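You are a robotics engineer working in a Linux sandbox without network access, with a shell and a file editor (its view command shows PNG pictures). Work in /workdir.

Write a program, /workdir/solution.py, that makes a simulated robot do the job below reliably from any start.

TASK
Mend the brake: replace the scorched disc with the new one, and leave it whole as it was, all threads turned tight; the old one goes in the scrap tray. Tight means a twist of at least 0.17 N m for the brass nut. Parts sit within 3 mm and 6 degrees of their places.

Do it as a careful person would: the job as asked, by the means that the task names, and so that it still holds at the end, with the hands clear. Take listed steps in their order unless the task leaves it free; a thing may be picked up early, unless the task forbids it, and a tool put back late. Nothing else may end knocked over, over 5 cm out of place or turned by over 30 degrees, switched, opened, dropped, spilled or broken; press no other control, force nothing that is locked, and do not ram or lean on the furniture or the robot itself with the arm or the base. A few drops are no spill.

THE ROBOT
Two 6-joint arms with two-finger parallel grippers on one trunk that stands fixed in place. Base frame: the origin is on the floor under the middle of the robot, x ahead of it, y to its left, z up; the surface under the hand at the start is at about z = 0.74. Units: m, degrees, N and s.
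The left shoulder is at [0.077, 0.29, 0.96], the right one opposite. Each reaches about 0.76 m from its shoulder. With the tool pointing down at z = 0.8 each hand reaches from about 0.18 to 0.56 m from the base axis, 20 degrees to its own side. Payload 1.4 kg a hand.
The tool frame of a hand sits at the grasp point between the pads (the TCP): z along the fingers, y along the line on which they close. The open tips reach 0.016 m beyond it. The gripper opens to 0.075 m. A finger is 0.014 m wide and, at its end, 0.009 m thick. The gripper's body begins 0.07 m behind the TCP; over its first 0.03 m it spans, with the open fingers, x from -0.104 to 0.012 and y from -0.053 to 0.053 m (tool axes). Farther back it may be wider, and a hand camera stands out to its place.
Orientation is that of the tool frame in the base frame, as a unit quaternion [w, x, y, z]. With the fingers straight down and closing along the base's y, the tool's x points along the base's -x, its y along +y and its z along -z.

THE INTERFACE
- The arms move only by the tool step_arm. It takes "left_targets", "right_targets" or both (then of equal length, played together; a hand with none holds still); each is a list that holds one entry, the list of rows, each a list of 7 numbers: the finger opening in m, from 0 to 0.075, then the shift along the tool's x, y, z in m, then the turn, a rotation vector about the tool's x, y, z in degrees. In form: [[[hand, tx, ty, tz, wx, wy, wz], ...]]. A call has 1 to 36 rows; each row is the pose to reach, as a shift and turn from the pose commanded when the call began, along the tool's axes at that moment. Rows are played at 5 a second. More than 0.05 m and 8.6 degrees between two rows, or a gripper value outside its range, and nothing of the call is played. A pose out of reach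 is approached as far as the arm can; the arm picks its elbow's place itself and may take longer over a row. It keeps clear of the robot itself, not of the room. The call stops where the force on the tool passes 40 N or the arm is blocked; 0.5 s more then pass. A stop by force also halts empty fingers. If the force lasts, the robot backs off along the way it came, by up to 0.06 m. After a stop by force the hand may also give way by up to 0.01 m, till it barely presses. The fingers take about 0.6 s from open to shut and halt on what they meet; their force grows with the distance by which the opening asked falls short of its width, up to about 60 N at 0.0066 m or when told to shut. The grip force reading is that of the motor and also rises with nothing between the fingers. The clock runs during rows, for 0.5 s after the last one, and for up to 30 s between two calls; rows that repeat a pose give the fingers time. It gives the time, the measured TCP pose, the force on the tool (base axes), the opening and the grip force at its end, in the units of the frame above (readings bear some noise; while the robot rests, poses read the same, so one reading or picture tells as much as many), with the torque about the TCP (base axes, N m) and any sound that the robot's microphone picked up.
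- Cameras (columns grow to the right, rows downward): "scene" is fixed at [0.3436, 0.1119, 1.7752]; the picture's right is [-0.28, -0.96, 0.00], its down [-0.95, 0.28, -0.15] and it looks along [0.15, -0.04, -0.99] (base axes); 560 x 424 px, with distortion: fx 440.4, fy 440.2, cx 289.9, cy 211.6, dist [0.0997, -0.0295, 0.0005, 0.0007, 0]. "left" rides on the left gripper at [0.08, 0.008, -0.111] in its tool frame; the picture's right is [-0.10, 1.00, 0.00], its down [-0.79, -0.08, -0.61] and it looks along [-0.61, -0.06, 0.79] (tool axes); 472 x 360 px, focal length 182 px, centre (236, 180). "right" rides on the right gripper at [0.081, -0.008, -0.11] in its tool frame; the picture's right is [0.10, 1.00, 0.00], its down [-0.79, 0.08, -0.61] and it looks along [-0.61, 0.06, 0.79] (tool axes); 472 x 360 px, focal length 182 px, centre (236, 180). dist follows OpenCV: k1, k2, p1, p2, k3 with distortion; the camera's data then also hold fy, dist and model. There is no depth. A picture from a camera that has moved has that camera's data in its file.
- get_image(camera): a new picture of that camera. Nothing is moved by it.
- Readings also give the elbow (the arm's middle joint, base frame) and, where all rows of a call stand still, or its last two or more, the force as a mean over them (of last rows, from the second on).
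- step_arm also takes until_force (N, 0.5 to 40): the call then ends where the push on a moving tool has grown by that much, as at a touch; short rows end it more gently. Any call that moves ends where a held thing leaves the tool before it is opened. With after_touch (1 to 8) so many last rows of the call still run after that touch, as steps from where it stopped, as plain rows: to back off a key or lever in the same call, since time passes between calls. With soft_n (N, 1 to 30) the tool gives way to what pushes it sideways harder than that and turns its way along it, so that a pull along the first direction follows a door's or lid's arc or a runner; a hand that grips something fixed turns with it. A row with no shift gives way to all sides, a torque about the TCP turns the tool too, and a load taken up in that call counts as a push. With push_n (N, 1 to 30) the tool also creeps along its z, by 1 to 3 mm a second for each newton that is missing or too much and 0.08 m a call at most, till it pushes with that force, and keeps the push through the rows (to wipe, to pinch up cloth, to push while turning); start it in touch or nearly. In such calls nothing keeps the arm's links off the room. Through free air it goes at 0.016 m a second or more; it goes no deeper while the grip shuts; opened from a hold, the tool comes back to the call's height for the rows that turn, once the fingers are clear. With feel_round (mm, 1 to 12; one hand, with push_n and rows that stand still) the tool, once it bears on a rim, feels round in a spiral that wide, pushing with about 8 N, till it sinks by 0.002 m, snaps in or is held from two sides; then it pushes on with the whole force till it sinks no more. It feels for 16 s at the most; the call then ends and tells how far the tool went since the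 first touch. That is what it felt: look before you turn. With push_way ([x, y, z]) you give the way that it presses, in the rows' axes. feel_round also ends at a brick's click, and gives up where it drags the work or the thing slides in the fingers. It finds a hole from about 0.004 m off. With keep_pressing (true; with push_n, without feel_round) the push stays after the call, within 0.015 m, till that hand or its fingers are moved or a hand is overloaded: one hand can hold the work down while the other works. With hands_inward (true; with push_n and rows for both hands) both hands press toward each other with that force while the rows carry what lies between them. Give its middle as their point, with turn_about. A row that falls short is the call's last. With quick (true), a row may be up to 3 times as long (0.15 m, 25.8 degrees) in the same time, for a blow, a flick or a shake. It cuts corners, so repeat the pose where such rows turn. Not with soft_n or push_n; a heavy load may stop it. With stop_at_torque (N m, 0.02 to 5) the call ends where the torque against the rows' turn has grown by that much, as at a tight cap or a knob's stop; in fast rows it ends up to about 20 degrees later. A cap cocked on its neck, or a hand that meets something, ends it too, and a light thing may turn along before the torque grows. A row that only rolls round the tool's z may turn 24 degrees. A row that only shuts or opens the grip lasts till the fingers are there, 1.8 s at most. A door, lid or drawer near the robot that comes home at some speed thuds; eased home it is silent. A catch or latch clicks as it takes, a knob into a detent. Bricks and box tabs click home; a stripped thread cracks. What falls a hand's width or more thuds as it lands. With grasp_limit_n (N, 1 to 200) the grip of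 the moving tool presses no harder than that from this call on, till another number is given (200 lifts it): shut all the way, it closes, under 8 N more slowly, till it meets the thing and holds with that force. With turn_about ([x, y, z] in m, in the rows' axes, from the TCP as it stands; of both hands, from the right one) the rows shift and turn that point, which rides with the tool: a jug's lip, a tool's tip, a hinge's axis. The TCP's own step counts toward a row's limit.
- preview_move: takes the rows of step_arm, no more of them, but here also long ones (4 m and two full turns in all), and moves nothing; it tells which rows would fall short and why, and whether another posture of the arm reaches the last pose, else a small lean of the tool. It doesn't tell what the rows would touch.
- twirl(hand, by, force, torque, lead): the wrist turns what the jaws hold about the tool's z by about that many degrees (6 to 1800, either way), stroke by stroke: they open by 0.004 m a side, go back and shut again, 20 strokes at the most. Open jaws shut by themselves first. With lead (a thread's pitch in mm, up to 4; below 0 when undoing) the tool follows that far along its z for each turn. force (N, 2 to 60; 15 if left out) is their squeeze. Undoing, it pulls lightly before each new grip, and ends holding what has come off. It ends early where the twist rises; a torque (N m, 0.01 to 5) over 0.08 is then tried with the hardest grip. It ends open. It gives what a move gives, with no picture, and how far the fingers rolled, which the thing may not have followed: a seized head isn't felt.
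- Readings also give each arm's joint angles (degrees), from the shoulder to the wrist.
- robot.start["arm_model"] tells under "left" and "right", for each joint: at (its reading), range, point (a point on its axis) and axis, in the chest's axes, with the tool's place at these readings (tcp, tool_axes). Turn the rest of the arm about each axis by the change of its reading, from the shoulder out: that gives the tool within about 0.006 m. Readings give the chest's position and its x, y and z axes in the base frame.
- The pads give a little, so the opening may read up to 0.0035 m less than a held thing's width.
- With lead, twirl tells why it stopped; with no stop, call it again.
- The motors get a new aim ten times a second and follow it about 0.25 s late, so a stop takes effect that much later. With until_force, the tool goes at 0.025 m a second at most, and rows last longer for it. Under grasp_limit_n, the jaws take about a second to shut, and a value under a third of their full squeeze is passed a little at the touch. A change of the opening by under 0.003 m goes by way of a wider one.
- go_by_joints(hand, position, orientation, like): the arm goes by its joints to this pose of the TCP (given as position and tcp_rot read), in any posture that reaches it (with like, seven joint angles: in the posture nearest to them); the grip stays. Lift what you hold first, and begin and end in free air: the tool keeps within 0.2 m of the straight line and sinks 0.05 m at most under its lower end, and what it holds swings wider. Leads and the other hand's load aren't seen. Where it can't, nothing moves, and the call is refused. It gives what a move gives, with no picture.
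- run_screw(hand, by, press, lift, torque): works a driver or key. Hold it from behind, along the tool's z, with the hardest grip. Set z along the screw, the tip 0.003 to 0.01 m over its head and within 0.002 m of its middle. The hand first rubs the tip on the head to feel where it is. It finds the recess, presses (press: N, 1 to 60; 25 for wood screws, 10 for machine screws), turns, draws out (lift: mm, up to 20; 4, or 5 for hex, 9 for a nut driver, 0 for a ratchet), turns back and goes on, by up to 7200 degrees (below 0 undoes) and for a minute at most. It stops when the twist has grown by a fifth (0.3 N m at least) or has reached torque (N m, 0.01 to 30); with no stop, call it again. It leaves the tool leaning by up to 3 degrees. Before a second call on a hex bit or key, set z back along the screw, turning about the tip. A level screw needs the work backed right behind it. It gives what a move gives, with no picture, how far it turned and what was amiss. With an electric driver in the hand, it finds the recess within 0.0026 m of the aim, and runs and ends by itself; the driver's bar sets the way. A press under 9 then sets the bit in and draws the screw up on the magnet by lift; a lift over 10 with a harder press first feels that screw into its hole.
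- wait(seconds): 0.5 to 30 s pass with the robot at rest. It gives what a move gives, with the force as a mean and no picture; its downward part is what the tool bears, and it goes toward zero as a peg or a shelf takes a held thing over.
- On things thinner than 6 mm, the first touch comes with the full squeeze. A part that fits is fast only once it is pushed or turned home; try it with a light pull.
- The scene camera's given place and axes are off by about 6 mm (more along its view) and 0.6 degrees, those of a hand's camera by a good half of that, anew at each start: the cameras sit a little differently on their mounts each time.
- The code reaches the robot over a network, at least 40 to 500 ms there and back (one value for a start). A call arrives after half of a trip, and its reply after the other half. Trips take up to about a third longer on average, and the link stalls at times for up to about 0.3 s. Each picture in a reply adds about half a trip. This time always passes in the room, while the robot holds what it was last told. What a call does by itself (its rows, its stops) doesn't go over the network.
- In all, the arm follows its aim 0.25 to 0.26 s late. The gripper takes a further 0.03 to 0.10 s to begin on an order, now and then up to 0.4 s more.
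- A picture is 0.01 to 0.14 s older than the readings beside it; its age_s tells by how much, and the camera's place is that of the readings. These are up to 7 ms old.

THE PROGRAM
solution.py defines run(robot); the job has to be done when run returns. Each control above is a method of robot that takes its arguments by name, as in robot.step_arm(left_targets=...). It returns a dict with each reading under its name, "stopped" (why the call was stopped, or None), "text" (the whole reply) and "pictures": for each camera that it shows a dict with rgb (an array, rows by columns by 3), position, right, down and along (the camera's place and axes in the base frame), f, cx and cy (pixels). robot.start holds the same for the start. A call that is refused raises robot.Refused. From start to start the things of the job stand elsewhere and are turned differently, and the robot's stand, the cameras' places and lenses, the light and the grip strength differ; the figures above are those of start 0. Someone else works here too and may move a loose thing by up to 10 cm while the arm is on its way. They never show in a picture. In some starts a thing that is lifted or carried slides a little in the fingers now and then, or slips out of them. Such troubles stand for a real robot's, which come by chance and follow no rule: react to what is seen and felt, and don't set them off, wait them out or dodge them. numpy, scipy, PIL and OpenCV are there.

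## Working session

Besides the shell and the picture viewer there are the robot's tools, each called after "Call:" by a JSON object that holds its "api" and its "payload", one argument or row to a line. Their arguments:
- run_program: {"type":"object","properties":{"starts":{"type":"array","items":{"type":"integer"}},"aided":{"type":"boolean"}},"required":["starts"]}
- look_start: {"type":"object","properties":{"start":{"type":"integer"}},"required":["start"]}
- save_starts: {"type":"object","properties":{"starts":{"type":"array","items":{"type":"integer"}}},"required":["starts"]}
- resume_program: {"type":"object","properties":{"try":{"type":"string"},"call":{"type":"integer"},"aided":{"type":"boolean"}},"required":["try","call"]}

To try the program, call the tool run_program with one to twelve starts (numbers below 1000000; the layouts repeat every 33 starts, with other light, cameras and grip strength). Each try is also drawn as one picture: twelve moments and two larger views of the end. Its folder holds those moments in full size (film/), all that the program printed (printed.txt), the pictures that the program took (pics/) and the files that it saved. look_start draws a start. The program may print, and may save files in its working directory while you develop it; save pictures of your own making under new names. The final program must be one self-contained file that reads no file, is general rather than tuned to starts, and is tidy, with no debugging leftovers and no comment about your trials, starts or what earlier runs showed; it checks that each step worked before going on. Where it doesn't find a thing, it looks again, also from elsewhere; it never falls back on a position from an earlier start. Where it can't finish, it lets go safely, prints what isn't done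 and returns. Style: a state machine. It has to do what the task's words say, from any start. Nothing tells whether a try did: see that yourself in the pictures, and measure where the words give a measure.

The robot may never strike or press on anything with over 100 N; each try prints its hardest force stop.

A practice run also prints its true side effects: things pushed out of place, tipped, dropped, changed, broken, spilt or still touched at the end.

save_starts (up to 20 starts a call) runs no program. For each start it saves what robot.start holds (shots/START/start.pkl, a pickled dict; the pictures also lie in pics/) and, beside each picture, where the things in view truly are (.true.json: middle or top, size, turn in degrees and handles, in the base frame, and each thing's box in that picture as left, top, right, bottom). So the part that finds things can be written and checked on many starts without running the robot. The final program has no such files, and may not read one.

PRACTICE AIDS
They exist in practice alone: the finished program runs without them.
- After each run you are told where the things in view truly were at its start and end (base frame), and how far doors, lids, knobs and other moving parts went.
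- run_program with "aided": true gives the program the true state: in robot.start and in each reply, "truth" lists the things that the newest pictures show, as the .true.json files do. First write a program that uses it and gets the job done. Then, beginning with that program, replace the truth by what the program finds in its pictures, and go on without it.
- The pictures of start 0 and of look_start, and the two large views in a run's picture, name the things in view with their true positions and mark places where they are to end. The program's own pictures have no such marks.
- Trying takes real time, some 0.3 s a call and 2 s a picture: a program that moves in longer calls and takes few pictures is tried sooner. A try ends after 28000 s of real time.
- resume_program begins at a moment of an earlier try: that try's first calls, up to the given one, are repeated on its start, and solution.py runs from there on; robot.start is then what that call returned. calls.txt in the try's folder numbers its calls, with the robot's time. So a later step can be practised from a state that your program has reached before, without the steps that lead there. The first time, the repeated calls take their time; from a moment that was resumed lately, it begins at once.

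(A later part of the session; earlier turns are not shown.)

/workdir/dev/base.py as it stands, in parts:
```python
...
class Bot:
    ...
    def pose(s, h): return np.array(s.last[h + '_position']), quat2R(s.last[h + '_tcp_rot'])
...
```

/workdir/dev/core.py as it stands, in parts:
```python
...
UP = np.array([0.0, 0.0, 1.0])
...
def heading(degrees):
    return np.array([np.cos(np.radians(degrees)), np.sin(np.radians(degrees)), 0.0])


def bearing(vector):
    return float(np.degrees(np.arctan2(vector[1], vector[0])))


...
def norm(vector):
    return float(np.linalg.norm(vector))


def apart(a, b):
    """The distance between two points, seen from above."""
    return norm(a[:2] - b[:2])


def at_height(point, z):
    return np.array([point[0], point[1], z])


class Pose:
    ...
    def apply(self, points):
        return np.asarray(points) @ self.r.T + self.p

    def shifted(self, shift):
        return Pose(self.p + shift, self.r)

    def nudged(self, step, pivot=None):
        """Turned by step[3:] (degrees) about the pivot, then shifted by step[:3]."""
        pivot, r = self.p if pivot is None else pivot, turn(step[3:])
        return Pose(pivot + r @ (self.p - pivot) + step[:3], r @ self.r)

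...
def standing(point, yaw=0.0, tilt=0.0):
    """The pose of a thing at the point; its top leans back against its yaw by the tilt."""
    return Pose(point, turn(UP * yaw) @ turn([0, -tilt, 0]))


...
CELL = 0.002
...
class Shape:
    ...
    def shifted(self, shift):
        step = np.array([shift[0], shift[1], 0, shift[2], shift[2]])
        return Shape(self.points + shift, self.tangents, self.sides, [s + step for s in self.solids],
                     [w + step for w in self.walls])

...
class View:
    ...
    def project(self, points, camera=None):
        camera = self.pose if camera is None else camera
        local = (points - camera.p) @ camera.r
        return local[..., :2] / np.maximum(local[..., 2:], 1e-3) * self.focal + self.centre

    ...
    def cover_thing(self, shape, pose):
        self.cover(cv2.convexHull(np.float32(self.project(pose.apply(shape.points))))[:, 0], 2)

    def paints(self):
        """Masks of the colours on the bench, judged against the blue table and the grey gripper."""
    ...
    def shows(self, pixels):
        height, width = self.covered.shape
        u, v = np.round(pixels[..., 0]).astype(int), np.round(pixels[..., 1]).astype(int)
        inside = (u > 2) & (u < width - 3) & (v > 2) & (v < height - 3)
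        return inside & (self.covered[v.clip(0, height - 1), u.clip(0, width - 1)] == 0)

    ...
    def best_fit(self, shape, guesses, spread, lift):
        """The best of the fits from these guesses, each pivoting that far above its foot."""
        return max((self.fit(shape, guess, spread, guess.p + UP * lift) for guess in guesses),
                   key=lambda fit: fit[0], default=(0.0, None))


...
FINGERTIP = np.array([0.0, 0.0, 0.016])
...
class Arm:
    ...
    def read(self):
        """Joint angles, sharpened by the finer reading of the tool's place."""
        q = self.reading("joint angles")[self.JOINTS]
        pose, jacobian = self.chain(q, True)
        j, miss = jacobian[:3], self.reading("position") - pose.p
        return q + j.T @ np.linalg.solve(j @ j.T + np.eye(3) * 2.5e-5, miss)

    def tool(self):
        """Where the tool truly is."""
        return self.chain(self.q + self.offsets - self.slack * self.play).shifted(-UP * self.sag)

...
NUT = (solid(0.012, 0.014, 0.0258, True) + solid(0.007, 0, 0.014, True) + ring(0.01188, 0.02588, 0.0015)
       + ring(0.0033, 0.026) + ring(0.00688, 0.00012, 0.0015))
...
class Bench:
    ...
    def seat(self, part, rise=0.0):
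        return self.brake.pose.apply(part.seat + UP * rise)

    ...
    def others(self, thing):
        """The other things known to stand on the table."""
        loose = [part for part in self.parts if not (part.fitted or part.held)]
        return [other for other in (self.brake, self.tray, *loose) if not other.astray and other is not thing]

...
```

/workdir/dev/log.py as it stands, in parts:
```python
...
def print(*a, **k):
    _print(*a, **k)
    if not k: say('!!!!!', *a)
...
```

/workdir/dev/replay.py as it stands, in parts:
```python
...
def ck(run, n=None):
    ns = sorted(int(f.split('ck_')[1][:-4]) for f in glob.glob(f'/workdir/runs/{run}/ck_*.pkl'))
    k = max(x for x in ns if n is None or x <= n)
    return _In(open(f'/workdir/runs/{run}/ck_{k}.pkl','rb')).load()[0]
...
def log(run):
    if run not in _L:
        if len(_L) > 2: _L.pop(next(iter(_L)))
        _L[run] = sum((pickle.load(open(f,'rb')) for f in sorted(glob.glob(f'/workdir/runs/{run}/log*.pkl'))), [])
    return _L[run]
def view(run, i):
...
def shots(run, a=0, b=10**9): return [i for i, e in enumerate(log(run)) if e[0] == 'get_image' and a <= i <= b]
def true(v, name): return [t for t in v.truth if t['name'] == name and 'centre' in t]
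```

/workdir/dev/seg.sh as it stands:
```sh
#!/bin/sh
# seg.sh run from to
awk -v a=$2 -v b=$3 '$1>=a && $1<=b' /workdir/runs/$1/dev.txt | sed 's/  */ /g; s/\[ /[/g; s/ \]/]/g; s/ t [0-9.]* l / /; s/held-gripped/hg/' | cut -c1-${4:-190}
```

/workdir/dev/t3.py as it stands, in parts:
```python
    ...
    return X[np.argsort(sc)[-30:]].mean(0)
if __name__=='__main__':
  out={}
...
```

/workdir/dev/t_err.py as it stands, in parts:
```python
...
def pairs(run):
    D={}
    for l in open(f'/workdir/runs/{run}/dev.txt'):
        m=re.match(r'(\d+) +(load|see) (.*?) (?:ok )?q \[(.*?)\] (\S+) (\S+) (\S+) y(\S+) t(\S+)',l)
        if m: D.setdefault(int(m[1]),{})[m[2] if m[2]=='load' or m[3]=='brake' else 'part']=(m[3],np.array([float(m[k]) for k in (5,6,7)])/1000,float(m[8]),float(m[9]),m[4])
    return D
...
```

```bash
cd /workdir; dev/seg.sh 018_start202 424 432 170; echo; dev/seg.sh 018_start214 428 462 150
```

```text
424 comes_off<start [529.6 75.7 820.9] y-96 [0.5 0.7 0.8 0.3 -0. 0.2] F [-1.3, 0.7, 2.5] Mz 0.03 op 0.0225 31.0 rise 3.4
425 grip<let_go<start [529.4 75.7 820.7] y-96 F [-3.6, 1.4, 1.1] Mz 0.06 op 0.0364 0.0 rise 3.1
425 ===== run_down nut real 1093
426 >> step_arm stops so far: 1, the hardest at 40 N | stopped in row 4 (left hand): the force on the tool passed its limit at 40 N (the readings are from after the stop)
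426 !!!!! run_down: the left arm was stopped: stopped in row 4 (left hand): the force on the tool passed its limit at 40 N (the readings are from after the stop); the com
427 >> step_arm stops so far: 1, the hardest at 40 N
427 withdraw<recover [527.9 77.3 844.6] y-94 [-1.9 0.7 0.9 0.1 0.3 -0.1] F [-1.9, 0.1, -1.2] Mz 0.01 op 0.0437 0.0 
427 ===== run_down nut real 1097
428 >> step_arm stops so far: 1, the hardest at 40 N
428 stand_round<run_down [521.7 62. 845.] y43 [-2.4 -1.5 -2.5 0. -0.1 -0.5] F [-7.4, 6.3, 0.0] Mz -0.04 op 0.0437 0.0 
429 truth D 504 61 774 y90 | P 504 61 788 y-89 | N 529 239 753 y-25
429 see brake ok q [0.58] 489.3 69.8 741.6 y0.3 t0.6
430 >> step_arm stops so far: 1, the hardest at 40 N
430 stand_round<run_down [519.8 65.8 815.1] y44 [-3.7 1.4 -7.2 0.3 0.5 -0.1] F [-4.4, 3.0, 0.8] Mz -0.05 op 0.0437 0.1 
431 truth T 516 -119 754 y-113
431 see brake ok q [0.57] 489.8 69.5 741.0 y-0.2 t0.6
431 sits nut q 0.80 rise 5.6 tilt 0.0 count 5.6
432 >> step_arm stops so far: 1, the hardest at 40 N
432 trim<stand_round [523.8 63.5 823.1] y44 [0.1 -0.3 1.2 -0.1 -0.2 -0.1] F [-7.0, 5.3, -0.7] Mz -0.08 op 0.0437 0.1 

428 insert<fit [560.6 167.7 808.8] y-62 [1.7 -0.7 4.8 -0.4 -0.5 0.1] F [7.6, -0.4, 0.9] Mz -0.01 op 0.0243 45.8 rise 10.9
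429 aim_at_seat<insert [559.5 169.1 813.4] y-62 [0.6 0.7 2. 0.1 -0.4 0.2] F [0.4, 0.3, -2.7] Mz 0.01 op 0.0243 45.5 rise 15.5
430 truth C 557 160 797 y-91 t2 | N 525 292 753 y-61
430 load collar q [0.81 0.82] 563.0 162.1 794.1 y-1.7 t0.4 hg [-0. -0.1 -0. 0.1 0. 0.]
430 see brake ok q [0.63] 562.8 161.4 740.9 y-2.0 t0.1
431 insert<fit [561.3 167.8 808.5] y-62 [1.7 -0.7 3.2 -0. -0.5 -0.1] F [-5.8, 1.3, 1.1] Mz 0.03 op 0.0243 45.9 rise 9.2
432 insert<fit [561.5 168.4 808.9] y-62 [2. -0. 3.6 -0.2 -0.6 -0.1] F [4.3, -0.1, 0.8] Mz -0.02 op 0.0243 45.7 rise 9.7
433 aim_at_seat<insert [559.3 168.9 810.3] y-62 [-0.8 1.4 -2.4 0.3 0.1 0.3] F [-2.3, 1.0, -2.3] Mz -0.02 op 0.0243 45.8 rise 11.0
434 truth C 557 160 795 y-91 t1
434 load collar q [0.8 0.79] 562.6 162.2 791.0 y-1.6 t0.3 hg [-0. 0. 0. 0.1 0.1 0.]
434 see brake ok q [0.62] 562.5 161.2 740.6 y-1.9 t0.0
435 trim<aim_at_seat [559.4 168.2 811.8] y-62 [-0.3 1.2 -0.6 -0. 0.2 0.1] F [-0.8, 1.1, -2.8] Mz -0.04 op 0.0243 46.3 rise 12.9
436 trim<aim_at_seat [560.1 168.3 812.1] y-62 [0.4 1.3 -0.2 0.1 0. 0.1] F [0.4, 0.5, -3.0] Mz 0.0 op 0.0243 45.9 rise 13.2
437 trim<aim_at_seat [559.7 167.7 812.3] y-62 [-0. 0.7 -0.1 -0.1 0.1 0.2] F [6.8, -1.0, -1.8] Mz 0.02 op 0.0243 45.5 rise 13.4
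438 insert<fit [560.5 167.5 808.1] y-62 [0.8 0.5 3.2 -0.1 -0.3 0.1] F [1.0, 0.3, 3.3] Mz 0.05 op 0.0243 45.9 rise 9.2
439 >> step_arm heard: snap
439 insert<fit [559. 168.9 800.4] y-62 [-0.7 2. -4.5 0.5 0.2 -0.1] F [5.9, -0.7, -1.3] Mz -0.06 op 0.0243 45.4 rise 1.4
440 press_home<fit [557.9 169.6 798.2] y-62 [-1.1 0.7 -0.8 0.3 0.3 0.3] F [2.9, 0.4, 10.2] Mz 0.0 op 0.0243 45.6 rise -0.9
441 press_home<fit [557.8 169.4 797.8] y-62 [-1.2 0.5 -1.2 0.2 0.4 0.2] F [-3.5, 1.0, 10.5] Mz 0.06 op 0.0243 45.5 rise -1.2
442 press_home<fit [557.3 170. 797.7] y-62 [-1.7 1. -1.3 0.3 0.4 0.3] F [4.5, 0.5, 12.4] Mz 0.11 op 0.0243 45.8 rise -1.3
443 press_home<fit [557.1 170.3 795.9] y-62 [-1.9 1.3 -3.1 0.6 0.9 -0.] F [-6.1, 2.0, 21.0] Mz 0.06 op 0.0243 45.6 rise -3.2
444 press_home<fit [553.4 171.2 794.1] y-62 [-5.6 2.3 -4.9 0.6 1. 0.3] F [1.6, 0.3, 22.1] Mz -0.02 op 0.0243 45.6 rise -5.0
445 ease<press_home [558.3 169.2 798.8] y-62 [5. -2. 4.7 -0.5 -1. 0.] F [0.6, -0.5, 4.4] Mz -0.04 op 0.0243 45.7 rise -0.2
445 !!!!! fit: the collar does not click
446 >> step_arm heard: pop
446 withdraw<recover [559.3 169.1 844.7] y-62 [1. -0.1 0.3 -0.1 -0.2 0.1] F [-0.4, 0.5, -3.0] Mz -0.04 op 0.0243 45.8 rise 45.7
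446 ===== put_away collar real 1276
447 carry_over<park [428.5 269.8 797.2] y-4 [-1.9 -1. -2.1 -0. 0.4 0.1] F [1.2, -0.4, 1.3] Mz -0.05 op 0.0243 46.3 
448 truth D 556 160 774 y150 | C 433 266 785 y-35 | N 551 342 753 y-86 | B 556 160 767 y-91
448 load collar q [0.86 0.86] 436.2 269.1 777.9 y55.8 t0.5 hg [0.2 0. 0. -0. 0.2 -0.]
449 set_down<park [429.4 270. 764.7] y-4 [-0.8 -0.8 -0.6 -0.1 -0. -0.1] F [0.6, -0.5, 1.1] Mz 0.02 op 0.0243 45.8 
450 set_down<park [429.6 270.9 758.] y-5 [-0.6 0.2 0.7 0.2 0.1 -0.1] F [-0.2, -1.0, 3.9] Mz -0.01 op 0.0243 45.4 
451 grip<let_go<set_down [429.5 269.6 758.2] y-5 F [-0.3, 0.2, 0.1] Mz -0.04 op 0.0382 0.0 
452 set_down<park [431.5 270.5 794.4] y-5 [2. 1. 1.2 0.1 -0.6 0.1] F [-1.7, -0.8, -2.5] Mz 0.04 op 0.0382 0.1 
453 grip<set_down<park [430.1 270.7 794.2] y-5 F [-0.5, -0.1, -3.6] Mz 0.02 op 0.0463 0.2 
454 truth C 434 267 745 y-35 | T 541 -152 754 y-72
454 see collar ok q [0.84] 436.9 269.8 739.3 y55.7 t0.1
454 ===== fit collar real 1289
455 take<fetch [432. 270.9 789.4] y-5 [1.5 0.6 0.1 0.1 -0.2 -0.] F [-3.1, 0.4, 1.7] Mz 0.0 op 0.0463 0.0 
456 truth P 461 356 749 y-21 | O 540 -154 748 y-89
456 see collar ok q [0.82] 436.5 270.2 738.9 y55.7 t0.2
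457 take<fetch [430. 270.2 770.9] y-4 [0. -0.5 0. -0.1 0.2 0.1] F [-0.3, 0.4, 1.8] Mz -0.03 op 0.0463 0.1 
458 truth N 489 251 753 y-42
458 see collar ok q [0.85] 436.3 269.3 738.9 y55.7 t0.1
459 take<fetch [428.8 270.5 758.9] y-4 [-1.1 0.7 0. -0.1 -0.1 0.1] F [0.6, 0.2, 1.8] Mz 0.01 op 0.0463 0.1 
460 trim<take [430.1 270.4 759.3] y-4 [0.2 0.5 0.4 0. -0.2 0.1] F [-4.3, 0.7, 0.2] Mz -0.02 op 0.0463 0.1 
461 see collar ok q [0.79] 436.9 269.8 738.7 y55.7 t0.2
462 grip<take<fetch [430.8 270.2 759.8] y-4 F [-1.3, 1.2, 1.6] Mz -0.01 op 0.0245 45.8 
```

```bash
cd /workdir; dev/seg.sh 018_start204 338 356 150; echo; dev/seg.sh 018_start205 362 376 170
```

```text
338 take<pass_on t 795.3 r [609.2 -86.1 758.4] y21 [-0.4 0.1 0.3 -0.1 0.3 0.1] F [0.0, 1.1, 1.6] Mz -0.04 op 0.0712 0.0 
339 see new disc ok q [0.7] 615.8 -83.3 739.1 y-7.5 t0.5
340 grip<take<pass_on t 797.0 r [609.2 -85.8 758.1] y22 F [-0.7, -0.2, 3.2] Mz -0.05 op 0.0538 36.0 
341 take<pass_on t 799.2 r [608.1 -87. 770.3] y22 [-1.1 -1.2 -0.8 -0.1 0.2 0.3] F [2.6, 1.9, -2.7] Mz 0.0 op 0.0538 35.8 
342 withdraw<take t 801.8 r [607.5 -87.5 841.4] y22 [-0.6 -0.4 -2.6 -0.2 0.5 -0.] F [-2.3, -1.4, -2.8] Mz -0.01 op 0.0538 36.1 
343 truth D 619 -83 826 y146 t1
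343 load new disc q [0.7 0.7] 616.2 -83.9 822.8 y-1.2 t1.2 hg [2.3 1. 0.5 -0.2 0.4 6.1]
344 carry_over<park t 806.5 r [380.6 51. 790.4] y48 [-4.9 -3.7 -8. -1.2 0.7 0.3] F [0.8, -0.2, 0.8] Mz 0.04 op 0.0538 36.3 
345 truth D 389 60 775 y172 t1 | P 413 309 749 y-29
345 load new disc q [0.76 0.76] 386.9 57.9 771.8 y21.4 t1.6 hg [1.7 1.9 0.5 -0.5 0.2 2.7]
346 carry_over<park t 810.4 r [382.8 123.5 791.9] y53 [-3.3 -4.6 -6.5 -1.1 0.9 0.1] F [-0.5, 0.0, 0.7] Mz 0.02 op 0.0538 36.0 
347 truth D 391 132 775 y177 t1 | B 505 110 767 y-90 | T 444 -50 754 y25
347 load new disc q [0.77 0.76] 388.5 131.2 773.2 y29.4 t1.4 hg [1.7 2.2 0.4 -0.4 0.3 5.7]
347 !!!!! fit: there is no free place for the new disc
348 withdraw<recover t 812.9 r [382. 122.8 842.2] y53 [-0.8 -0.8 -1.5 -0.3 0.3 -0.2] F [-0.5, -1.2, -3.1] Mz 0.03 op 0.0538 36.2 
348 ===== put_away new disc real 1000
349 carry_over<park t 817.8 r [381.8 -196.3 795.4] y18 [-4.7 -1.1 -3. -0.1 0.8 0.1] F [0.0, 1.1, 1.0] Mz -0.01 op 0.0538 36.5 
350 truth D 395 -192 783 y142
350 load new disc q [0.71 0.71] 390.8 -193.2 776.8 y-7.9 t0.6 hg [2.3 0.8 0.4 -0.3 0.2 3.2]
351 set_down<park t 820.2 r [384.4 -195.9 762.5] y18 [-2.4 -0.8 -2. -0.1 0.5 0.1] F [-0.1, 0.3, 1.5] Mz 0.02 op 0.0538 36.3 
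352 trim<set_down t 821.4 r [387.6 -196.6 764.3] y18 [0.8 -1.4 -0.2 -0. 0. -0.2] F [-0.2, 0.2, -2.1] Mz 0.05 op 0.0538 36.2 
353 set_down<park t 823.2 r [386.9 -196. 756.5] y18 [0. -0.9 -0.1 -0. -0.1 -0.2] F [-1.3, -0.5, 7.6] Mz -0.01 op 0.0538 36.3 
354 grip<let_go<set_down t 825.3 r [387.5 -197. 756.9] y18 F [-0.3, -0.7, 0.5] Mz 0.03 op 0.0684 0.0 
355 set_down<park t 827.5 r [390.9 -195.2 794.3] y17 [3.5 1.8 2.3 0.3 -0.7 -0.1] F [0.3, -1.4, -2.4] Mz 0.02 op 0.0684 0.1 
356 grip<set_down<park t 828.9 r [391.2 -195.5 794.4] y17 F [-0.4, -0.2, -3.0] Mz 0.03 op 0.0738 0.1 

362 set_down<put_in_tray t 923.9 r [524. -157.6 762.1] y16 [-0.1 -0.2 1.4 -0.1 0.1 0.1] F [-5.1, -1.3, 1.5] Mz -0.04 op 0.0543 35.9 
363 grip<let_go<set_down t 925.4 r [523.8 -157. 762.3] y16 F [0.2, 0.8, 0.6] Mz -0.04 op 0.0684 0.0 
364 set_down<put_in_tray t 927.7 r [525.9 -157.1 797.7] y16 [2.1 -0. 0.4 0.3 -0.1 0.] F [-0.8, 1.0, -2.2] Mz -0.05 op 0.0684 0.1 
365 grip<set_down<put_in_tray t 929.1 r [526.6 -156.9 799.3] y16 F [0.5, 0.6, -1.6] Mz -0.01 op 0.0707 0.0 
366 set_down<put_in_tray t 931.0 r [524.8 -158.3 828.2] y17 [0.7 -0.6 2.3 0.1 -0.1 -0.2] F [-5.3, -1.8, -0.5] Mz -0.03 op 0.0707 0.1 
367 truth O 526 -162 748 y-97 | B 505 110 767 y-90
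367 see scorched disc ok q [0.93] 528.9 -156.5 743.0 y-6.8 t0.1
367 ===== fit new disc real 1087
368 rest<use t 936.8 r [222.1 -410.9 980.8] y-35 [-1.8 3.9 -0.2 0.5 -0.4 -0.3] F [0.4, 0.0, -2.0] Mz -0.01 op 0.0707 0.1 
369 take<fetch [441.2 -29.7 790.6] y-40 [1.5 0.3 1.4 0.3 -0.2 -0.4] F [1.0, -0.5, 1.2] Mz 0.07 op 0.0711 0.0 
370 truth D 398 65 744 y50
370 see new disc FAILED q [0.01 0.01 0.01 0.01 0.01 0.18 0.17] 444.7 -34.1 740.0 y-39.4 t0.0
370 !!!!! fit: the new disc is not where it was
371 withdraw<recover [440.7 -31.7 847.3] y-40 [-0.5 -2. 2.7 -0.2 -0.1 -0.2] F [-1.1, 0.7, -1.8] Mz -0.04 op 0.0711 0.0 
371 ===== search new disc real 1096
372 overviews<search [367.2 153.4 975.9] y-21 [-0.7 -1.2 -0.9 -0.2 -0.4 0.2] F [0.6, -1.3, -0.5] Mz 0.04 op 0.075 0.0 
373 truth C 390 267 745 y-36 | N 427 226 753 y-34
373 discover new disc True q 0.89 412.9 57.6 740.0 y-39.2 t0.0
373 ===== fit new disc real 1100
374 take<fetch [406. 62.2 789.] y-40 [-1.9 0.5 -0.2 0.2 0.4 -0.5] F [-0.3, 0.1, 1.1] Mz 0.05 op 0.0714 0.1 
375 truth T 528 -162 754 y162
375 see new disc ok q [0.85] 413.9 55.9 740.1 y-39.8 t0.2
376 take<fetch [408.6 60. 772.1] y-40 [-0.2 -0.1 0.9 -0. 0.1 -0.] F [0.9, -0.9, 2.0] Mz 0.01 op 0.0714 0.1 
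```

```bash
cd /workdir/dev; export OMP_NUM_THREADS=1; cat mont.py ovl.py; cat > t_drop.py <<'EOF'
from replay import *
ims = []
for run, i in (('018_start211', 255), ('018_start222', 86), ('018_start227', 155), ('015_start114', None)):
    i = i or [k for k in shots(run) if log(run)[k][1]['camera'] == 'left'][-1]
    v = view(run, i); ims.append(cv2.resize(v.rgb, None, fx=1.6, fy=1.6, interpolation=cv2.INTER_CUBIC))
    print(run, i, [(t['centre'], t.get('tilt'), t.get('box')) for t in true(v, 'brass nut')])
cv2.imwrite('/tmp/a.png', np.vstack([np.hstack(ims[:2]), np.hstack(ims[2:])])[..., ::-1])
L = log('018_start202')
for i in (424, 425, 426, 427): print(L[i][2]['left_joint angles'], L[i][2]['left_wrist_force'], L[i][2]['left_position'])
print(np.round(L[426][1]['left_targets'][0][:6], 4), L[0][2]['arm_model']['left']['range'])
EOF
python3 t_drop.py
```

```text
import sys
from PIL import Image, ImageDraw
def mont(files, out, cols=3, scale=1.0, crop=None, labels=None):
    ims=[Image.open(f).convert('RGB') if isinstance(f,str) else Image.fromarray(f) for f in files]
    if crop: ims=[i.crop(crop) for i in ims]
    ims=[i.resize((int(i.width*scale),int(i.height*scale)),Image.BICUBIC) for i in ims]
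    w=max(i.width for i in ims); h=max(i.height for i in ims)
    rows=(len(ims)+cols-1)//cols
    M=Image.new('RGB',(w*cols,h*rows))
    for k,i in enumerate(ims):
        l=labels[k] if labels else (files[k].split('/')[-1] if isinstance(files[k],str) else str(k))
        ImageDraw.Draw(i).text((3,3),str(l),fill=(255,0,255))
        M.paste(i,(w*(k%cols),h*(k//cols)))
    M.save(out)
import sys; sys.path.insert(0,'/workdir/dev')
from core import *
from PIL import Image, ImageDraw
def overlay(view, items, centre, half=60, k=6, dots=True):
    u,v = np.round(view.project(np.asarray(centre))).astype(int)
    box=(u-half,v-half,u+half,v+half)
    im=Image.fromarray(view.rgb).crop(box).resize((2*half*k,)*2,Image.BICUBIC); d=ImageDraw.Draw(im)
    if dots:
      for shape,pose in items:
        pts,_=shape.outline(pose.inverse().apply(view.pose.p))
        for x,y in view.project(pose.apply(pts)):
            x=(x+.5-box[0])*k; y=(y+.5-box[1])*k; d.ellipse([x-1,y-1,x+1,y+1],fill=(0,255,0))
    return np.array(im)
018_start211 255 [([0.622, 0.139, 0.753], 180, None), ([0.473, 0.272, 0.753], 0, None), ([0.526, 0.289, 0.753], 0, None)]
018_start222 86 [([0.544, 0.11, 0.798], 0, None), ([0.486, 0.144, 0.798], 0, None), ([0.412, 0.051, 0.752], 90, None)]
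018_start227 155 [([0.594, 0.21, 0.798], 0, None), ([0.558, 0.375, 0.752], 90, None), ([0.528, 0.344, 0.753], 0, None)]
015_start114 128 [([0.444, 0.16, 0.798], 0, None), ([0.398, 0.317, 0.753], 180, None), ([0.367, 0.339, 0.753], 0, None)]
[20.5, 59.4, 0.0, 51.2, 56.9, 58.0, -67.4] [-1.3, 0.7, 2.5] [0.5401, 0.0637, 0.8294]
[20.5, 59.4, 0.0, 51.3, 56.9, 58.0, -67.5] [-3.6, 1.4, 1.1] [0.54, 0.0637, 0.8292]
[20.3, 59.1, 0.0, 53.5, 54.1, 58.1, -65.2] [-6.1, 1.7, -1.6] [0.5401, 0.0643, 0.8227]
[20.3, 57.7, 0.0, 49.0, 60.3, 58.1, -65.3] [-1.9, 0.1, -1.2] [0.5383, 0.065, 0.8531]
[[  0.044    0.       0.       0.       0.       0.      -0.    ]
 [  0.044   -0.011    0.013   -0.0142  -5.9783  -0.7288  -4.735 ]
 [  0.044   -0.0235   0.0248  -0.0298 -11.924   -2.3921  -9.6184]
 [  0.044   -0.025    0.0213  -0.0321 -15.1631  -2.9373 -15.7764]
 [  0.044   -0.0265   0.0191  -0.0345 -18.6575  -3.6019 -21.847 ]
 [  0.044   -0.0269   0.0166  -0.0353 -22.0789  -4.195  -27.9759]] [[-148.0, 173.0], [-88.0, 118.0], [0.0, 0.0], [2.0, 175.0], [-88.0, 88.0], [2.0, 178.0], [-118.0, 118.0]]
```

View /tmp/a.png

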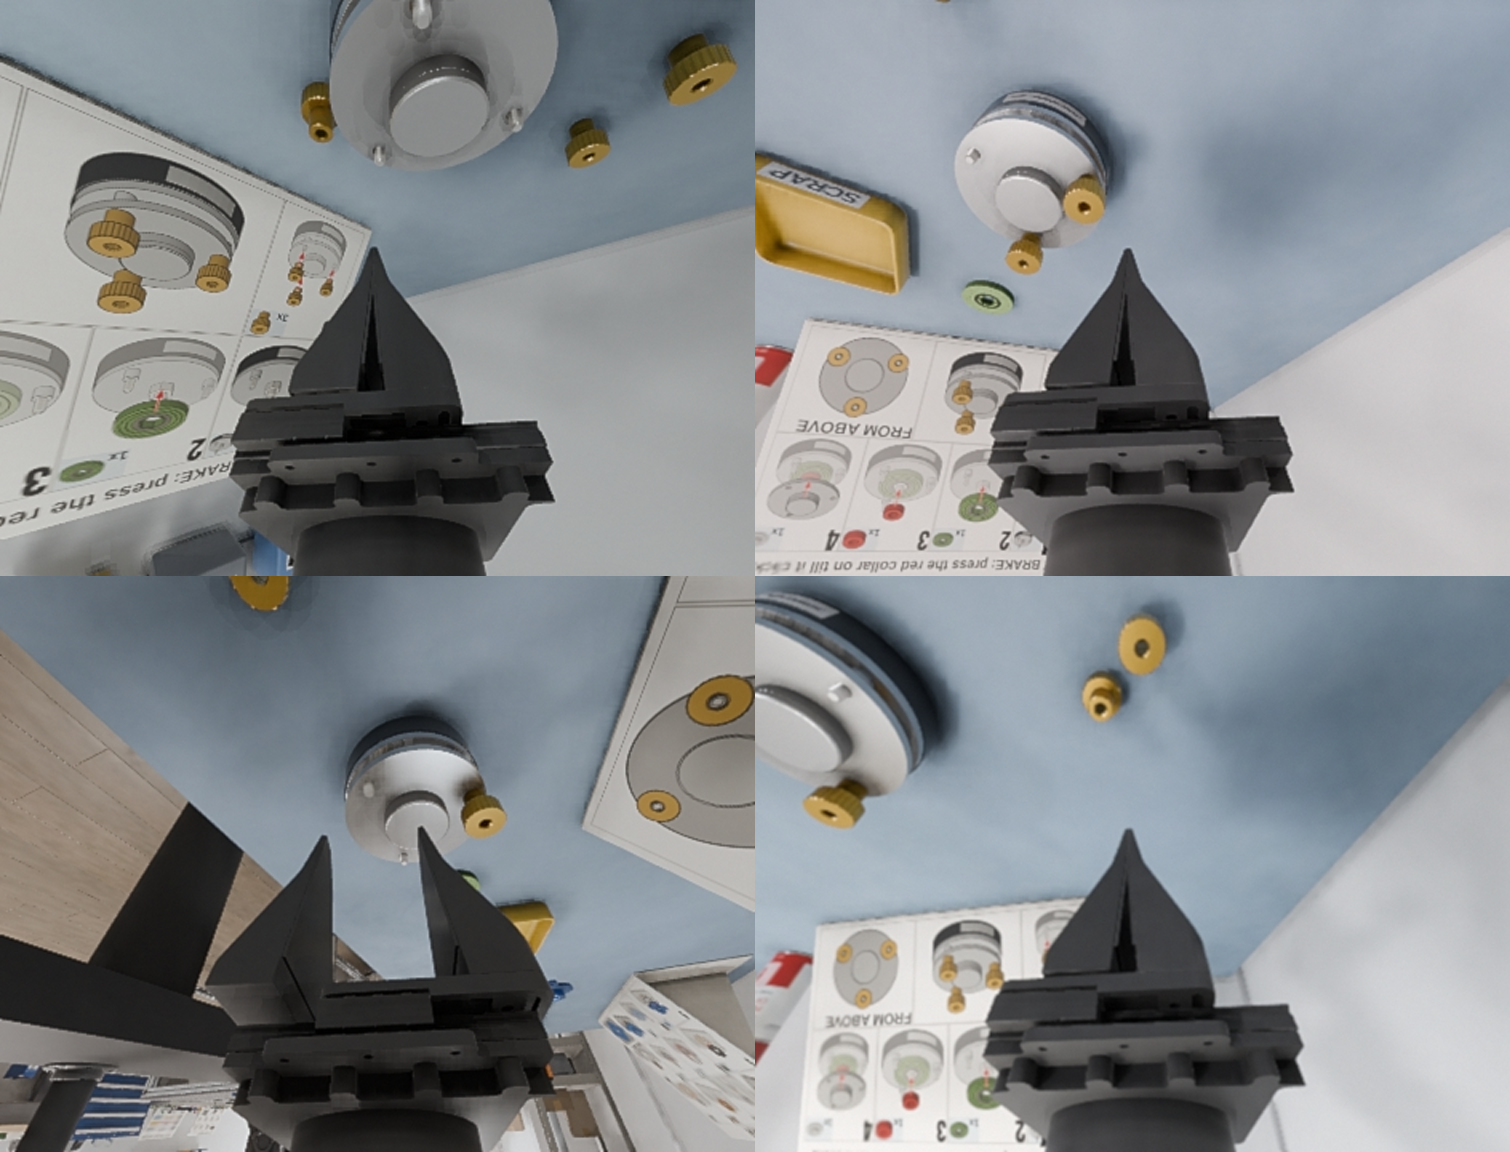

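```bash
cd /workdir/dev; export OMP_NUM_THREADS=1; cat > t_lift.py <<'EOF'
from replay import *
import re
for s in (199, 202, 204, 205, 211, 214, 222, 227):
    run = f'018_start{s}'; txt = open(f'/workdir/runs/{run}/dev.txt').read().split('\n'); last = None
    for l in txt:
        m = re.match(r'(\d+)  see brake ok q \[.*\] ([\d.]+) ([\d.]+) ([\d.]+) y(\S+) t', l)
        if m: last = standing(np.array([float(m[k]) for k in (2, 3, 4)]) / 1000, float(m[5]))
        m = re.match(r'(\d+)  lift (\S+)', l)
        if not m: continue
        i = int(m[1]); v = view(run, i); B = ck(run, i).bench; B.brake.pose = last
        tip = v.tool.apply(FINGERTIP); nut = min(B.nuts, key=lambda n: apart(B.seat(n), tip))
        shape = B.shape(B.brake, nut); out = heading(bearing(B.seat(nut) - last.p)); edge = last.p - .048 * out
        t = min(true(v, 'brass nut'), key=lambda t: apart(np.array(t['centre']), tip))
        v.cover_thing(NUT, standing(at_height(tip, t['centre'][2] - .013)))
        res = []
        for g in (last, last.nudged(np.r_[0, 0, 0, np.cross(out, UP) * np.degrees(.009 / .087)], edge), last.shifted(UP * .009)):
            q, p = v.best_fit(shape, [g], [2, 2, 1, .5, .5, 2], .03); res.append('%.2f %5.1f' % (q, (p.apply(nut.seat) - B.seat(nut))[2] * 1000))
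        print(s, i, B.nuts.index(nut), 'nut z', t['centre'][2], 'old lift', m[2], '|', ' | '.join(res))
EOF
python3 t_lift.py
```

```text
199 95 0 nut z 0.81 old lift 0.9 | 0.66   1.3 | 0.34   7.5 | 0.30   8.4
199 160 1 nut z 0.811 old lift -0.1 | 0.68  -0.0 | 0.30   8.5 | 0.32   8.8
199 256 2 nut z 0.809 old lift 1.7 | 0.49   1.4 | 0.22   6.9 | 0.18   8.3
199 258 2 nut z 0.81 old lift 2.1 | 0.51   1.3 | 0.19   8.1 | 0.18   8.5
199 266 2 nut z 0.81 old lift 2.4 | 0.55   1.7 | 0.22   7.2 | 0.23   7.6
199 274 2 nut z 0.808 old lift -0.1 | 0.55  -0.2 | 0.26   8.1 | 0.22   8.3
199 276 2 nut z 0.815 old lift 0.7 | 0.53   0.6 | 0.25   7.0 | 0.22   8.7
202 82 0 nut z 0.805 old lift 2.0 | 0.42  -0.9 | 0.39   8.4 | 0.49   5.8
202 85 0 nut z 0.81 old lift 0.8 | 0.60   1.0 | 0.38   8.2 | 0.43   5.6
202 150 1 nut z 0.81 old lift 1.7 | 0.65   2.0 | 0.28   7.4 | 0.56   3.3
202 234 2 nut z 0.806 old lift 4.8 | 0.36  -1.0 | 0.23   8.7 | 0.53   4.3
202 242 2 nut z 0.805 old lift 4.4 | 0.32  -0.0 | 0.24   8.0 | 0.56   3.7
202 250 2 nut z 0.815 old lift 3.7 | 0.37   3.9 | 0.25   7.1 | 0.54   3.6
202 418 2 nut z 0.804 old lift 1.0 | 0.60   1.0 | 0.24   8.0 | 0.26   9.3
202 421 2 nut z 0.804 old lift 1.9 | 0.32  -1.6 | 0.21   8.0 | 0.55   3.2
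202 423 2 nut z 0.804 old lift 2.0 | 0.30  -1.8 | 0.25   9.0 | 0.43   5.2
202 519 1 nut z 0.804 old lift 2.8 | 0.47   1.0 | 0.28   7.2 | 0.66   4.2
202 593 0 nut z 0.804 old lift 3.5 | 0.55   2.7 | 0.18   9.2 | 0.41   4.6
204 80 0 nut z 0.811 old lift -0.1 | 0.42  -0.9 | 0.38   8.4 | 0.45   5.8
204 145 1 nut z 0.809 old lift 1.1 | 0.59   0.9 | 0.22   8.0 | 0.48   3.1
204 147 1 nut z 0.809 old lift 0.6 | 0.52   0.7 | 0.20   8.1 | 0.39   3.7
204 149 1 nut z 0.809 old lift 0.5 | 0.61   0.4 | 0.20   7.8 | 0.34   7.3
204 151 1 nut z 0.809 old lift 0.4 | 0.54   1.0 | 0.20   8.1 | 0.33   7.3
204 159 1 nut z 0.809 old lift 0.8 | 0.58   0.7 | 0.29   6.6 | 0.41   3.9
204 161 1 nut z 0.81 old lift 0.4 | 0.55   0.6 | 0.20   8.1 | 0.27   7.5
204 163 1 nut z 0.81 old lift 0.4 | 0.57   0.5 | 0.30   6.8 | 0.33   6.9
204 246 2 nut z 0.815 old lift 1.8 | 0.38   2.5 | 0.24   7.5 | 0.50   2.1
204 457 2 nut z 0.805 old lift 1.8 | 0.61   1.8 | 0.28   8.1 | 0.29   8.3
205 90 0 nut z 0.812 old lift -0.2 | 0.43   0.2 | 0.38   7.9 | 0.47   5.3
205 156 1 nut z 0.813 old lift 0.8 | 0.67   0.3 | 0.31   8.0 | 0.41   5.4
205 258 2 nut z 0.816 old lift 0.8 | 0.55   0.4 | 0.22   7.8 | 0.23   8.6
211 90 0 nut z 0.811 old lift 1.3 | 0.61   1.3 | 0.44   5.9 | 0.34   8.6
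211 155 1 nut z 0.81 old lift 0.5 | 0.66   0.5 | 0.27   8.1 | 0.36   6.1
211 250 2 nut z 0.809 old lift 2.0 | 0.50   1.7 | 0.21   8.0 | 0.21   8.5
211 252 2 nut z 0.814 old lift 0.6 | 0.52   0.6 | 0.18   9.0 | 0.23   9.0
214 94 0 nut z 0.813 old lift -1.0 | 0.66  -0.8 | 0.31   7.0 | 0.28   8.9
214 160 1 nut z 0.808 old lift 1.5 | 0.65   1.3 | 0.29   8.8 | 0.59   1.9
214 162 1 nut z 0.81 old lift 1.5 | 0.66   1.0 | 0.29   8.6 | 0.60   2.0
214 257 2 nut z 0.812 old lift 1.7 | 0.48   1.6 | 0.20   6.9 | 0.20   7.7
222 81 0 nut z 0.811 old lift 0.5 | 0.41  -1.0 | 0.39   8.8 | 0.49   5.8
227 80 0 nut z 0.807 old lift 0.5 | 0.43   1.3 | 0.36   7.7 | 0.59   2.8
227 82 0 nut z 0.813 old lift 0.2 | 0.43   1.8 | 0.37   7.6 | 0.63   2.9
227 147 1 nut z 0.808 old lift 2.8 | 0.61   2.2 | 0.29   9.0 | 0.58   2.7
```

```bash
cd /workdir/dev; export OMP_NUM_THREADS=1; cat > t_lift2.py <<'EOF'
from replay import *
import re
D = []
for s in (199, 202, 204, 205, 211, 214, 222, 227):
    run = f'018_start{s}'; txt = open(f'/workdir/runs/{run}/dev.txt').read().split('\n'); last = None; prev = ''; state = ''
    for l in txt:
        if '=====' in l: state = l.split()[2]
        m = re.match(r'(\d+)  sits nut q (\S+) rise (\S+) tilt \S+ count (\S+)', l)
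        if m: D.append((state == 'unscrew', state == 'run_down', float(m[2]), float(m[3]), float(m[4])))
        m = re.match(r'(\d+) withdraw<undo', l)
        if m and int(m[1]) + 1 in shots(run):
            i = int(m[1]) + 1; v = view(run, i); B = ck(run, i).bench; B.brake.pose = last
            tip = v.tool.apply(FINGERTIP); nut = min(B.nuts, key=lambda n: apart(B.seat(n), tip))
            shape = B.shape(B.brake, nut); out = heading(bearing(B.seat(nut) - last.p)); edge = last.p - .048 * out
            v.cover_thing(NUT, standing(tip - UP * .014)); res = []
            for gs in ([last.shifted(UP * z) for z in (0, .004)], [last.nudged(np.r_[0, 0, 0, np.cross(out, UP) * np.degrees(h / .087)], edge).shifted(UP * (H - h)) for H in (.02,) for h in (0, .007, .014, .02)]):
                q, p = v.best_fit(shape, gs, [3, 3, 1.5, 1.5, 1.5, 3], .03); res.append('%.2f %5.1f' % (q, (p.apply(nut.seat) - B.seat(nut))[2] * 1000))
            print(s, i, B.nuts.index(nut), ' | '.join(res))
        m = re.match(r'(\d+)  see brake ok q \[.*\] ([\d.]+) ([\d.]+) ([\d.]+) y(\S+) t', l)
        if m: last = standing(np.array([float(m[k]) for k in (2, 3, 4)]) / 1000, float(m[5]))
D = np.array(D)
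for k in (0, 1):
    d = D[(D[:, k] == 1) & (D[:, 2] > .33)]; e = d[:, 3] - d[:, 4]; print(len(d), 'q', np.percentile(d[:, 2], [0, 1, 10, 50]), 'err', np.percentile(e, [0, 1, 10, 50, 90, 99, 100]), 'high', np.percentile(e[d[:, 4] > 4.5], [0, 10, 50, 90, 100]))
EOF
python3 t_lift2.py
```

```text
199 97 0 0.68   1.0 | 0.20  19.1
199 162 1 0.65   1.2 | 0.29  20.4
199 278 2 0.53   1.2 | 0.21  16.8
202 87 0 0.66   1.5 | 0.31  17.9
202 152 1 0.62   2.7 | 0.28  18.5
202 252 2 0.51   1.3 | 0.17  18.8
204 82 0 0.50   0.9 | 0.28  17.0
204 165 1 0.62   0.6 | 0.30  17.6
204 248 2 0.47   1.8 | 0.22  16.4
205 92 0 0.67   0.3 | 0.27  17.3
205 158 1 0.63   0.4 | 0.29  17.0
205 260 2 0.55   1.1 | 0.18  18.5
211 92 0 0.65   0.9 | 0.28  17.3
211 157 1 0.67   2.0 | 0.28  18.4
214 96 0 0.66   1.1 | 0.24  17.9
214 164 1 0.61   1.9 | 0.29  19.4
214 259 2 0.54   2.1 | 0.13  18.9
222 83 0 0.61   0.8 | 0.27  17.6
227 84 0 0.54  -0.5 | 0.27  15.3
303 q [0.53   0.5802 0.68   0.75  ] err [-0.2 -0.2 -0.1  0.   0.1  0.1  0.1] high [-0.2 -0.1  0.   0.1  0.1]
195 q [0.59  0.6   0.654 0.71 ] err [-0.6   -0.406 -0.1    0.     0.1    0.3    0.3  ] high [-0.2 -0.1  0.   0.2  0.3]
```

```bash
cd /workdir/dev; export OMP_NUM_THREADS=1; ls ../runs/018_start204/ck_* | sed 's/.*ck_//' | sort -n | tr '\n' ' '; cat > t_bare.py <<'EOF'
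from replay import *
run = '018_start204'; ims = []
for n in (340, 348, 420):
    B = ck(run, n).bench; im = np.dstack([B.bare * 200] * 3).astype(np.uint8)
    for t in B.others(None):
        cv2.circle(im, (int((t.pose.p[1] + .46) / CELL), int((t.pose.p[0] - .18) / CELL)), int(t.radius / CELL), (255, 0, 0))
    for y in (.3, -.3): cv2.circle(im, (int((y + .46) / CELL), int((.06 - .18) / CELL)), int(.555 / CELL), (0, 255, 0))
    ims.append(im[::-1, ::-1])
v = [view(run, i).rgb for i in (345, 347)]
top = np.hstack(ims); bot = np.hstack(v); bot = np.pad(bot, ((0, 0), (0, top.shape[1] - bot.shape[1]), (0, 0)))
cv2.imwrite('/tmp/a.png', np.vstack([top, bot])[..., ::-1])
EOF
python3 t_bare.py; dev=1; ./seg.sh 018_start204 358 392 130 | grep -E '====|carry|set_down|see' | head -20
```

```text
17.pkl 25.pkl 90.pkl 173.pkl 257.pkl 276.pkl 297.pkl 316.pkl 348.pkl 357.pkl 385.pkl 405.pkl 430.pkl 459.pkl 523.pkl 549.pkl 592.pkl 617.pkl 660.pkl 674.pkl 688.pkl 701.pkl 703.pkl 360 see new disc ok q [0.37 0.35 0.37 0.85 0.84] 401.1 -199.0 744.6 y-8.3 t0.7
362 see new disc ok q [0.86] 401.3 -197.8 745.9 y-7.6 t0.5
364 see new disc ok q [0.86] 400.7 -197.0 745.0 y-6.9 t0.3
366 see new disc ok q [0.83] 400.4 -197.1 744.8 y-7.5 t0.4
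372 see brake ok q [0.61] 505.3 102.8 739.6 y-0.2 t0.5
376 see brake ok q [0.57] 505.7 104.4 739.4 y-0.2 t0.4
385 see brake ok q [0.66] 506.3 104.4 740.5 y-0.2 t0.3
385 ===== fit collar real 1059
387 see collar ok q [0.87] 546.8 218.8 739.8 y50.2 t0.1
389 see collar ok q [0.86] 546.7 218.6 739.6 y50.2 t0.2
391 see collar ok q [0.8] 547.2 218.4 739.5 y50.2 t0.2
```

View /tmp/a.png

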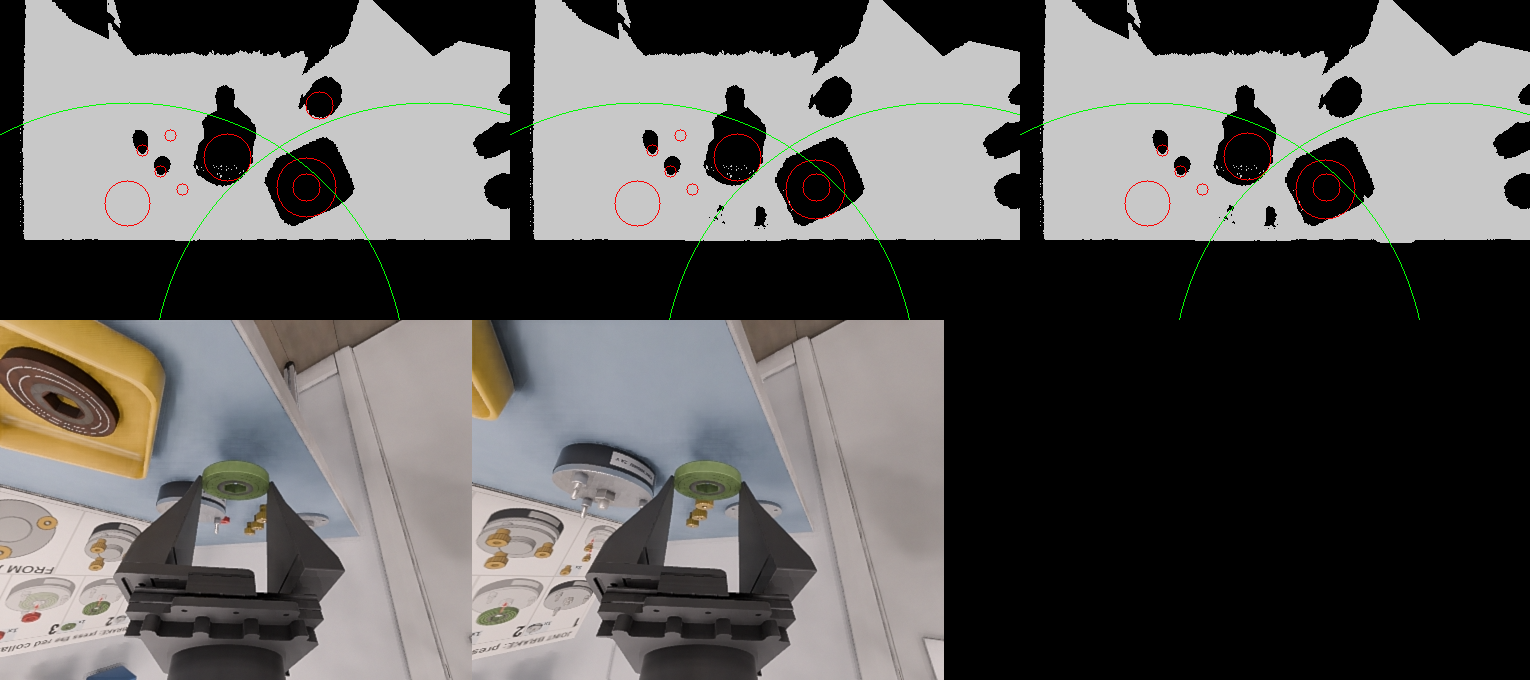

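```bash
cd /workdir/dev; export OMP_NUM_THREADS=1; cat > t_shadow.py <<'EOF'
from replay import *
def chans(self):
    lab = cv2.GaussianBlur(self.lab, (0, 0), 1.0)
    light, tint = lab[..., 0], lab[..., 1:] / (lab[..., :1] + 16)
    lit = tint[(light > 30) & (self.covered == 0)]
    table = np.median(lit[lit[:, 1] <= np.percentile(lit[:, 1], 25)], 0)
    contrast = np.clip(norm(table - np.median(tint[-85:-15, 195:275], (0, 1))), 0.055, 0.11)
    red, yellow = np.moveaxis((tint - table) / contrast, -1, 0)
    return light, red, yellow
if __name__ == '__main__':
    for i in (345, 347):
        v = view('018_start204', i); l, r, y = chans(v); m = ~v.paints()['blue'][90:135, 215:275]
        print(i, m.sum(), [np.percentile(c[90:135, 215:275][m], [5, 50, 95]).round(2) for c in (l, r, y)])
    for s in (199, 202, 204, 205, 214):
        run = f'018_start{s}'; out = []
        for l in open(f'/workdir/runs/{run}/dev.txt'):
            if ' see scorched disc ok' in l or ' load scorched' in l:
                w = l.replace('held', '|').split('|')[0].split(']')[1].split(); i = int(l.split()[0]); v = view(run, i); p = np.array([float(x) for x in w[:3]]) / 1000
                pts = v.project(p + UP * .009 + np.array([r * heading(a) for a in range(0, 360, 15) for r in (.016, .02, .024)])).astype(int)
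                pts = pts[v.shows(pts)]; L, R, Y = chans(v); P = v.paints(); g = lambda c: c[pts[:, 1], pts[:, 0]]
                out.append('%s %.2f L%.0f/%.0f r%.1f y%.1f' % (l.split()[1], g(P['dark']).mean(), np.median(g(L)), np.median(L[P['blue']]), np.median(g(R)), np.median(g(Y))))
        print(s, ' | '.join(out[:7]))
EOF
python3 t_shadow.py
```

```text
345 754 [array([40.67, 42.75, 45.27]), array([-0.18, -0.1 , -0.03]), array([-0.82, -0.74, -0.64])]
347 111 [array([42.54, 45.97, 46.67]), array([-0.09, -0.05, -0.02]), array([-0.71, -0.67, -0.65])]
199 load 1.00 L13/61 r1.4 y2.5 | load 1.00 L13/54 r1.5 y2.8 | see 0.96 L22/54 r1.6 y3.0 | see 1.00 L23/67 r1.4 y2.4 | see 0.99 L17/58 r1.4 y2.3 | see 0.97 L19/63 r1.3 y2.3 | load 0.97 L14/56 r1.4 y2.3
202 load 1.00 L21/59 r1.3 y2.3 | load 0.94 L19/62 r1.3 y2.3 | see 0.97 L32/63 r1.6 y2.8
204 load 0.97 L18/66 r1.4 y2.4 | load 0.99 L19/68 r1.4 y2.4 | see 1.00 L26/65 r1.6 y2.7
205 load 0.99 L15/63 r1.4 y2.4 | load 1.00 L13/60 r1.4 y2.6 | see 1.00 L20/59 r1.5 y2.9 | see 1.00 L13/57 r1.7 y2.6 | see 1.00 L14/59 r1.7 y2.6 | see 0.99 L13/58 r1.7 y2.4 | see 0.97 L11/55 r1.5 y2.3
214 load 1.00 L11/54 r1.3 y2.4 | load 1.00 L12/58 r1.3 y2.6 | see 1.00 L19/57 r1.4 y2.8 | see 1.00 L17/61 r1.6 y2.8 | see 1.00 L15/58 r1.6 y2.6 | see 1.00 L13/60 r1.5 y2.6 | load 0.99 L10/57 r1.4 y2.4
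```

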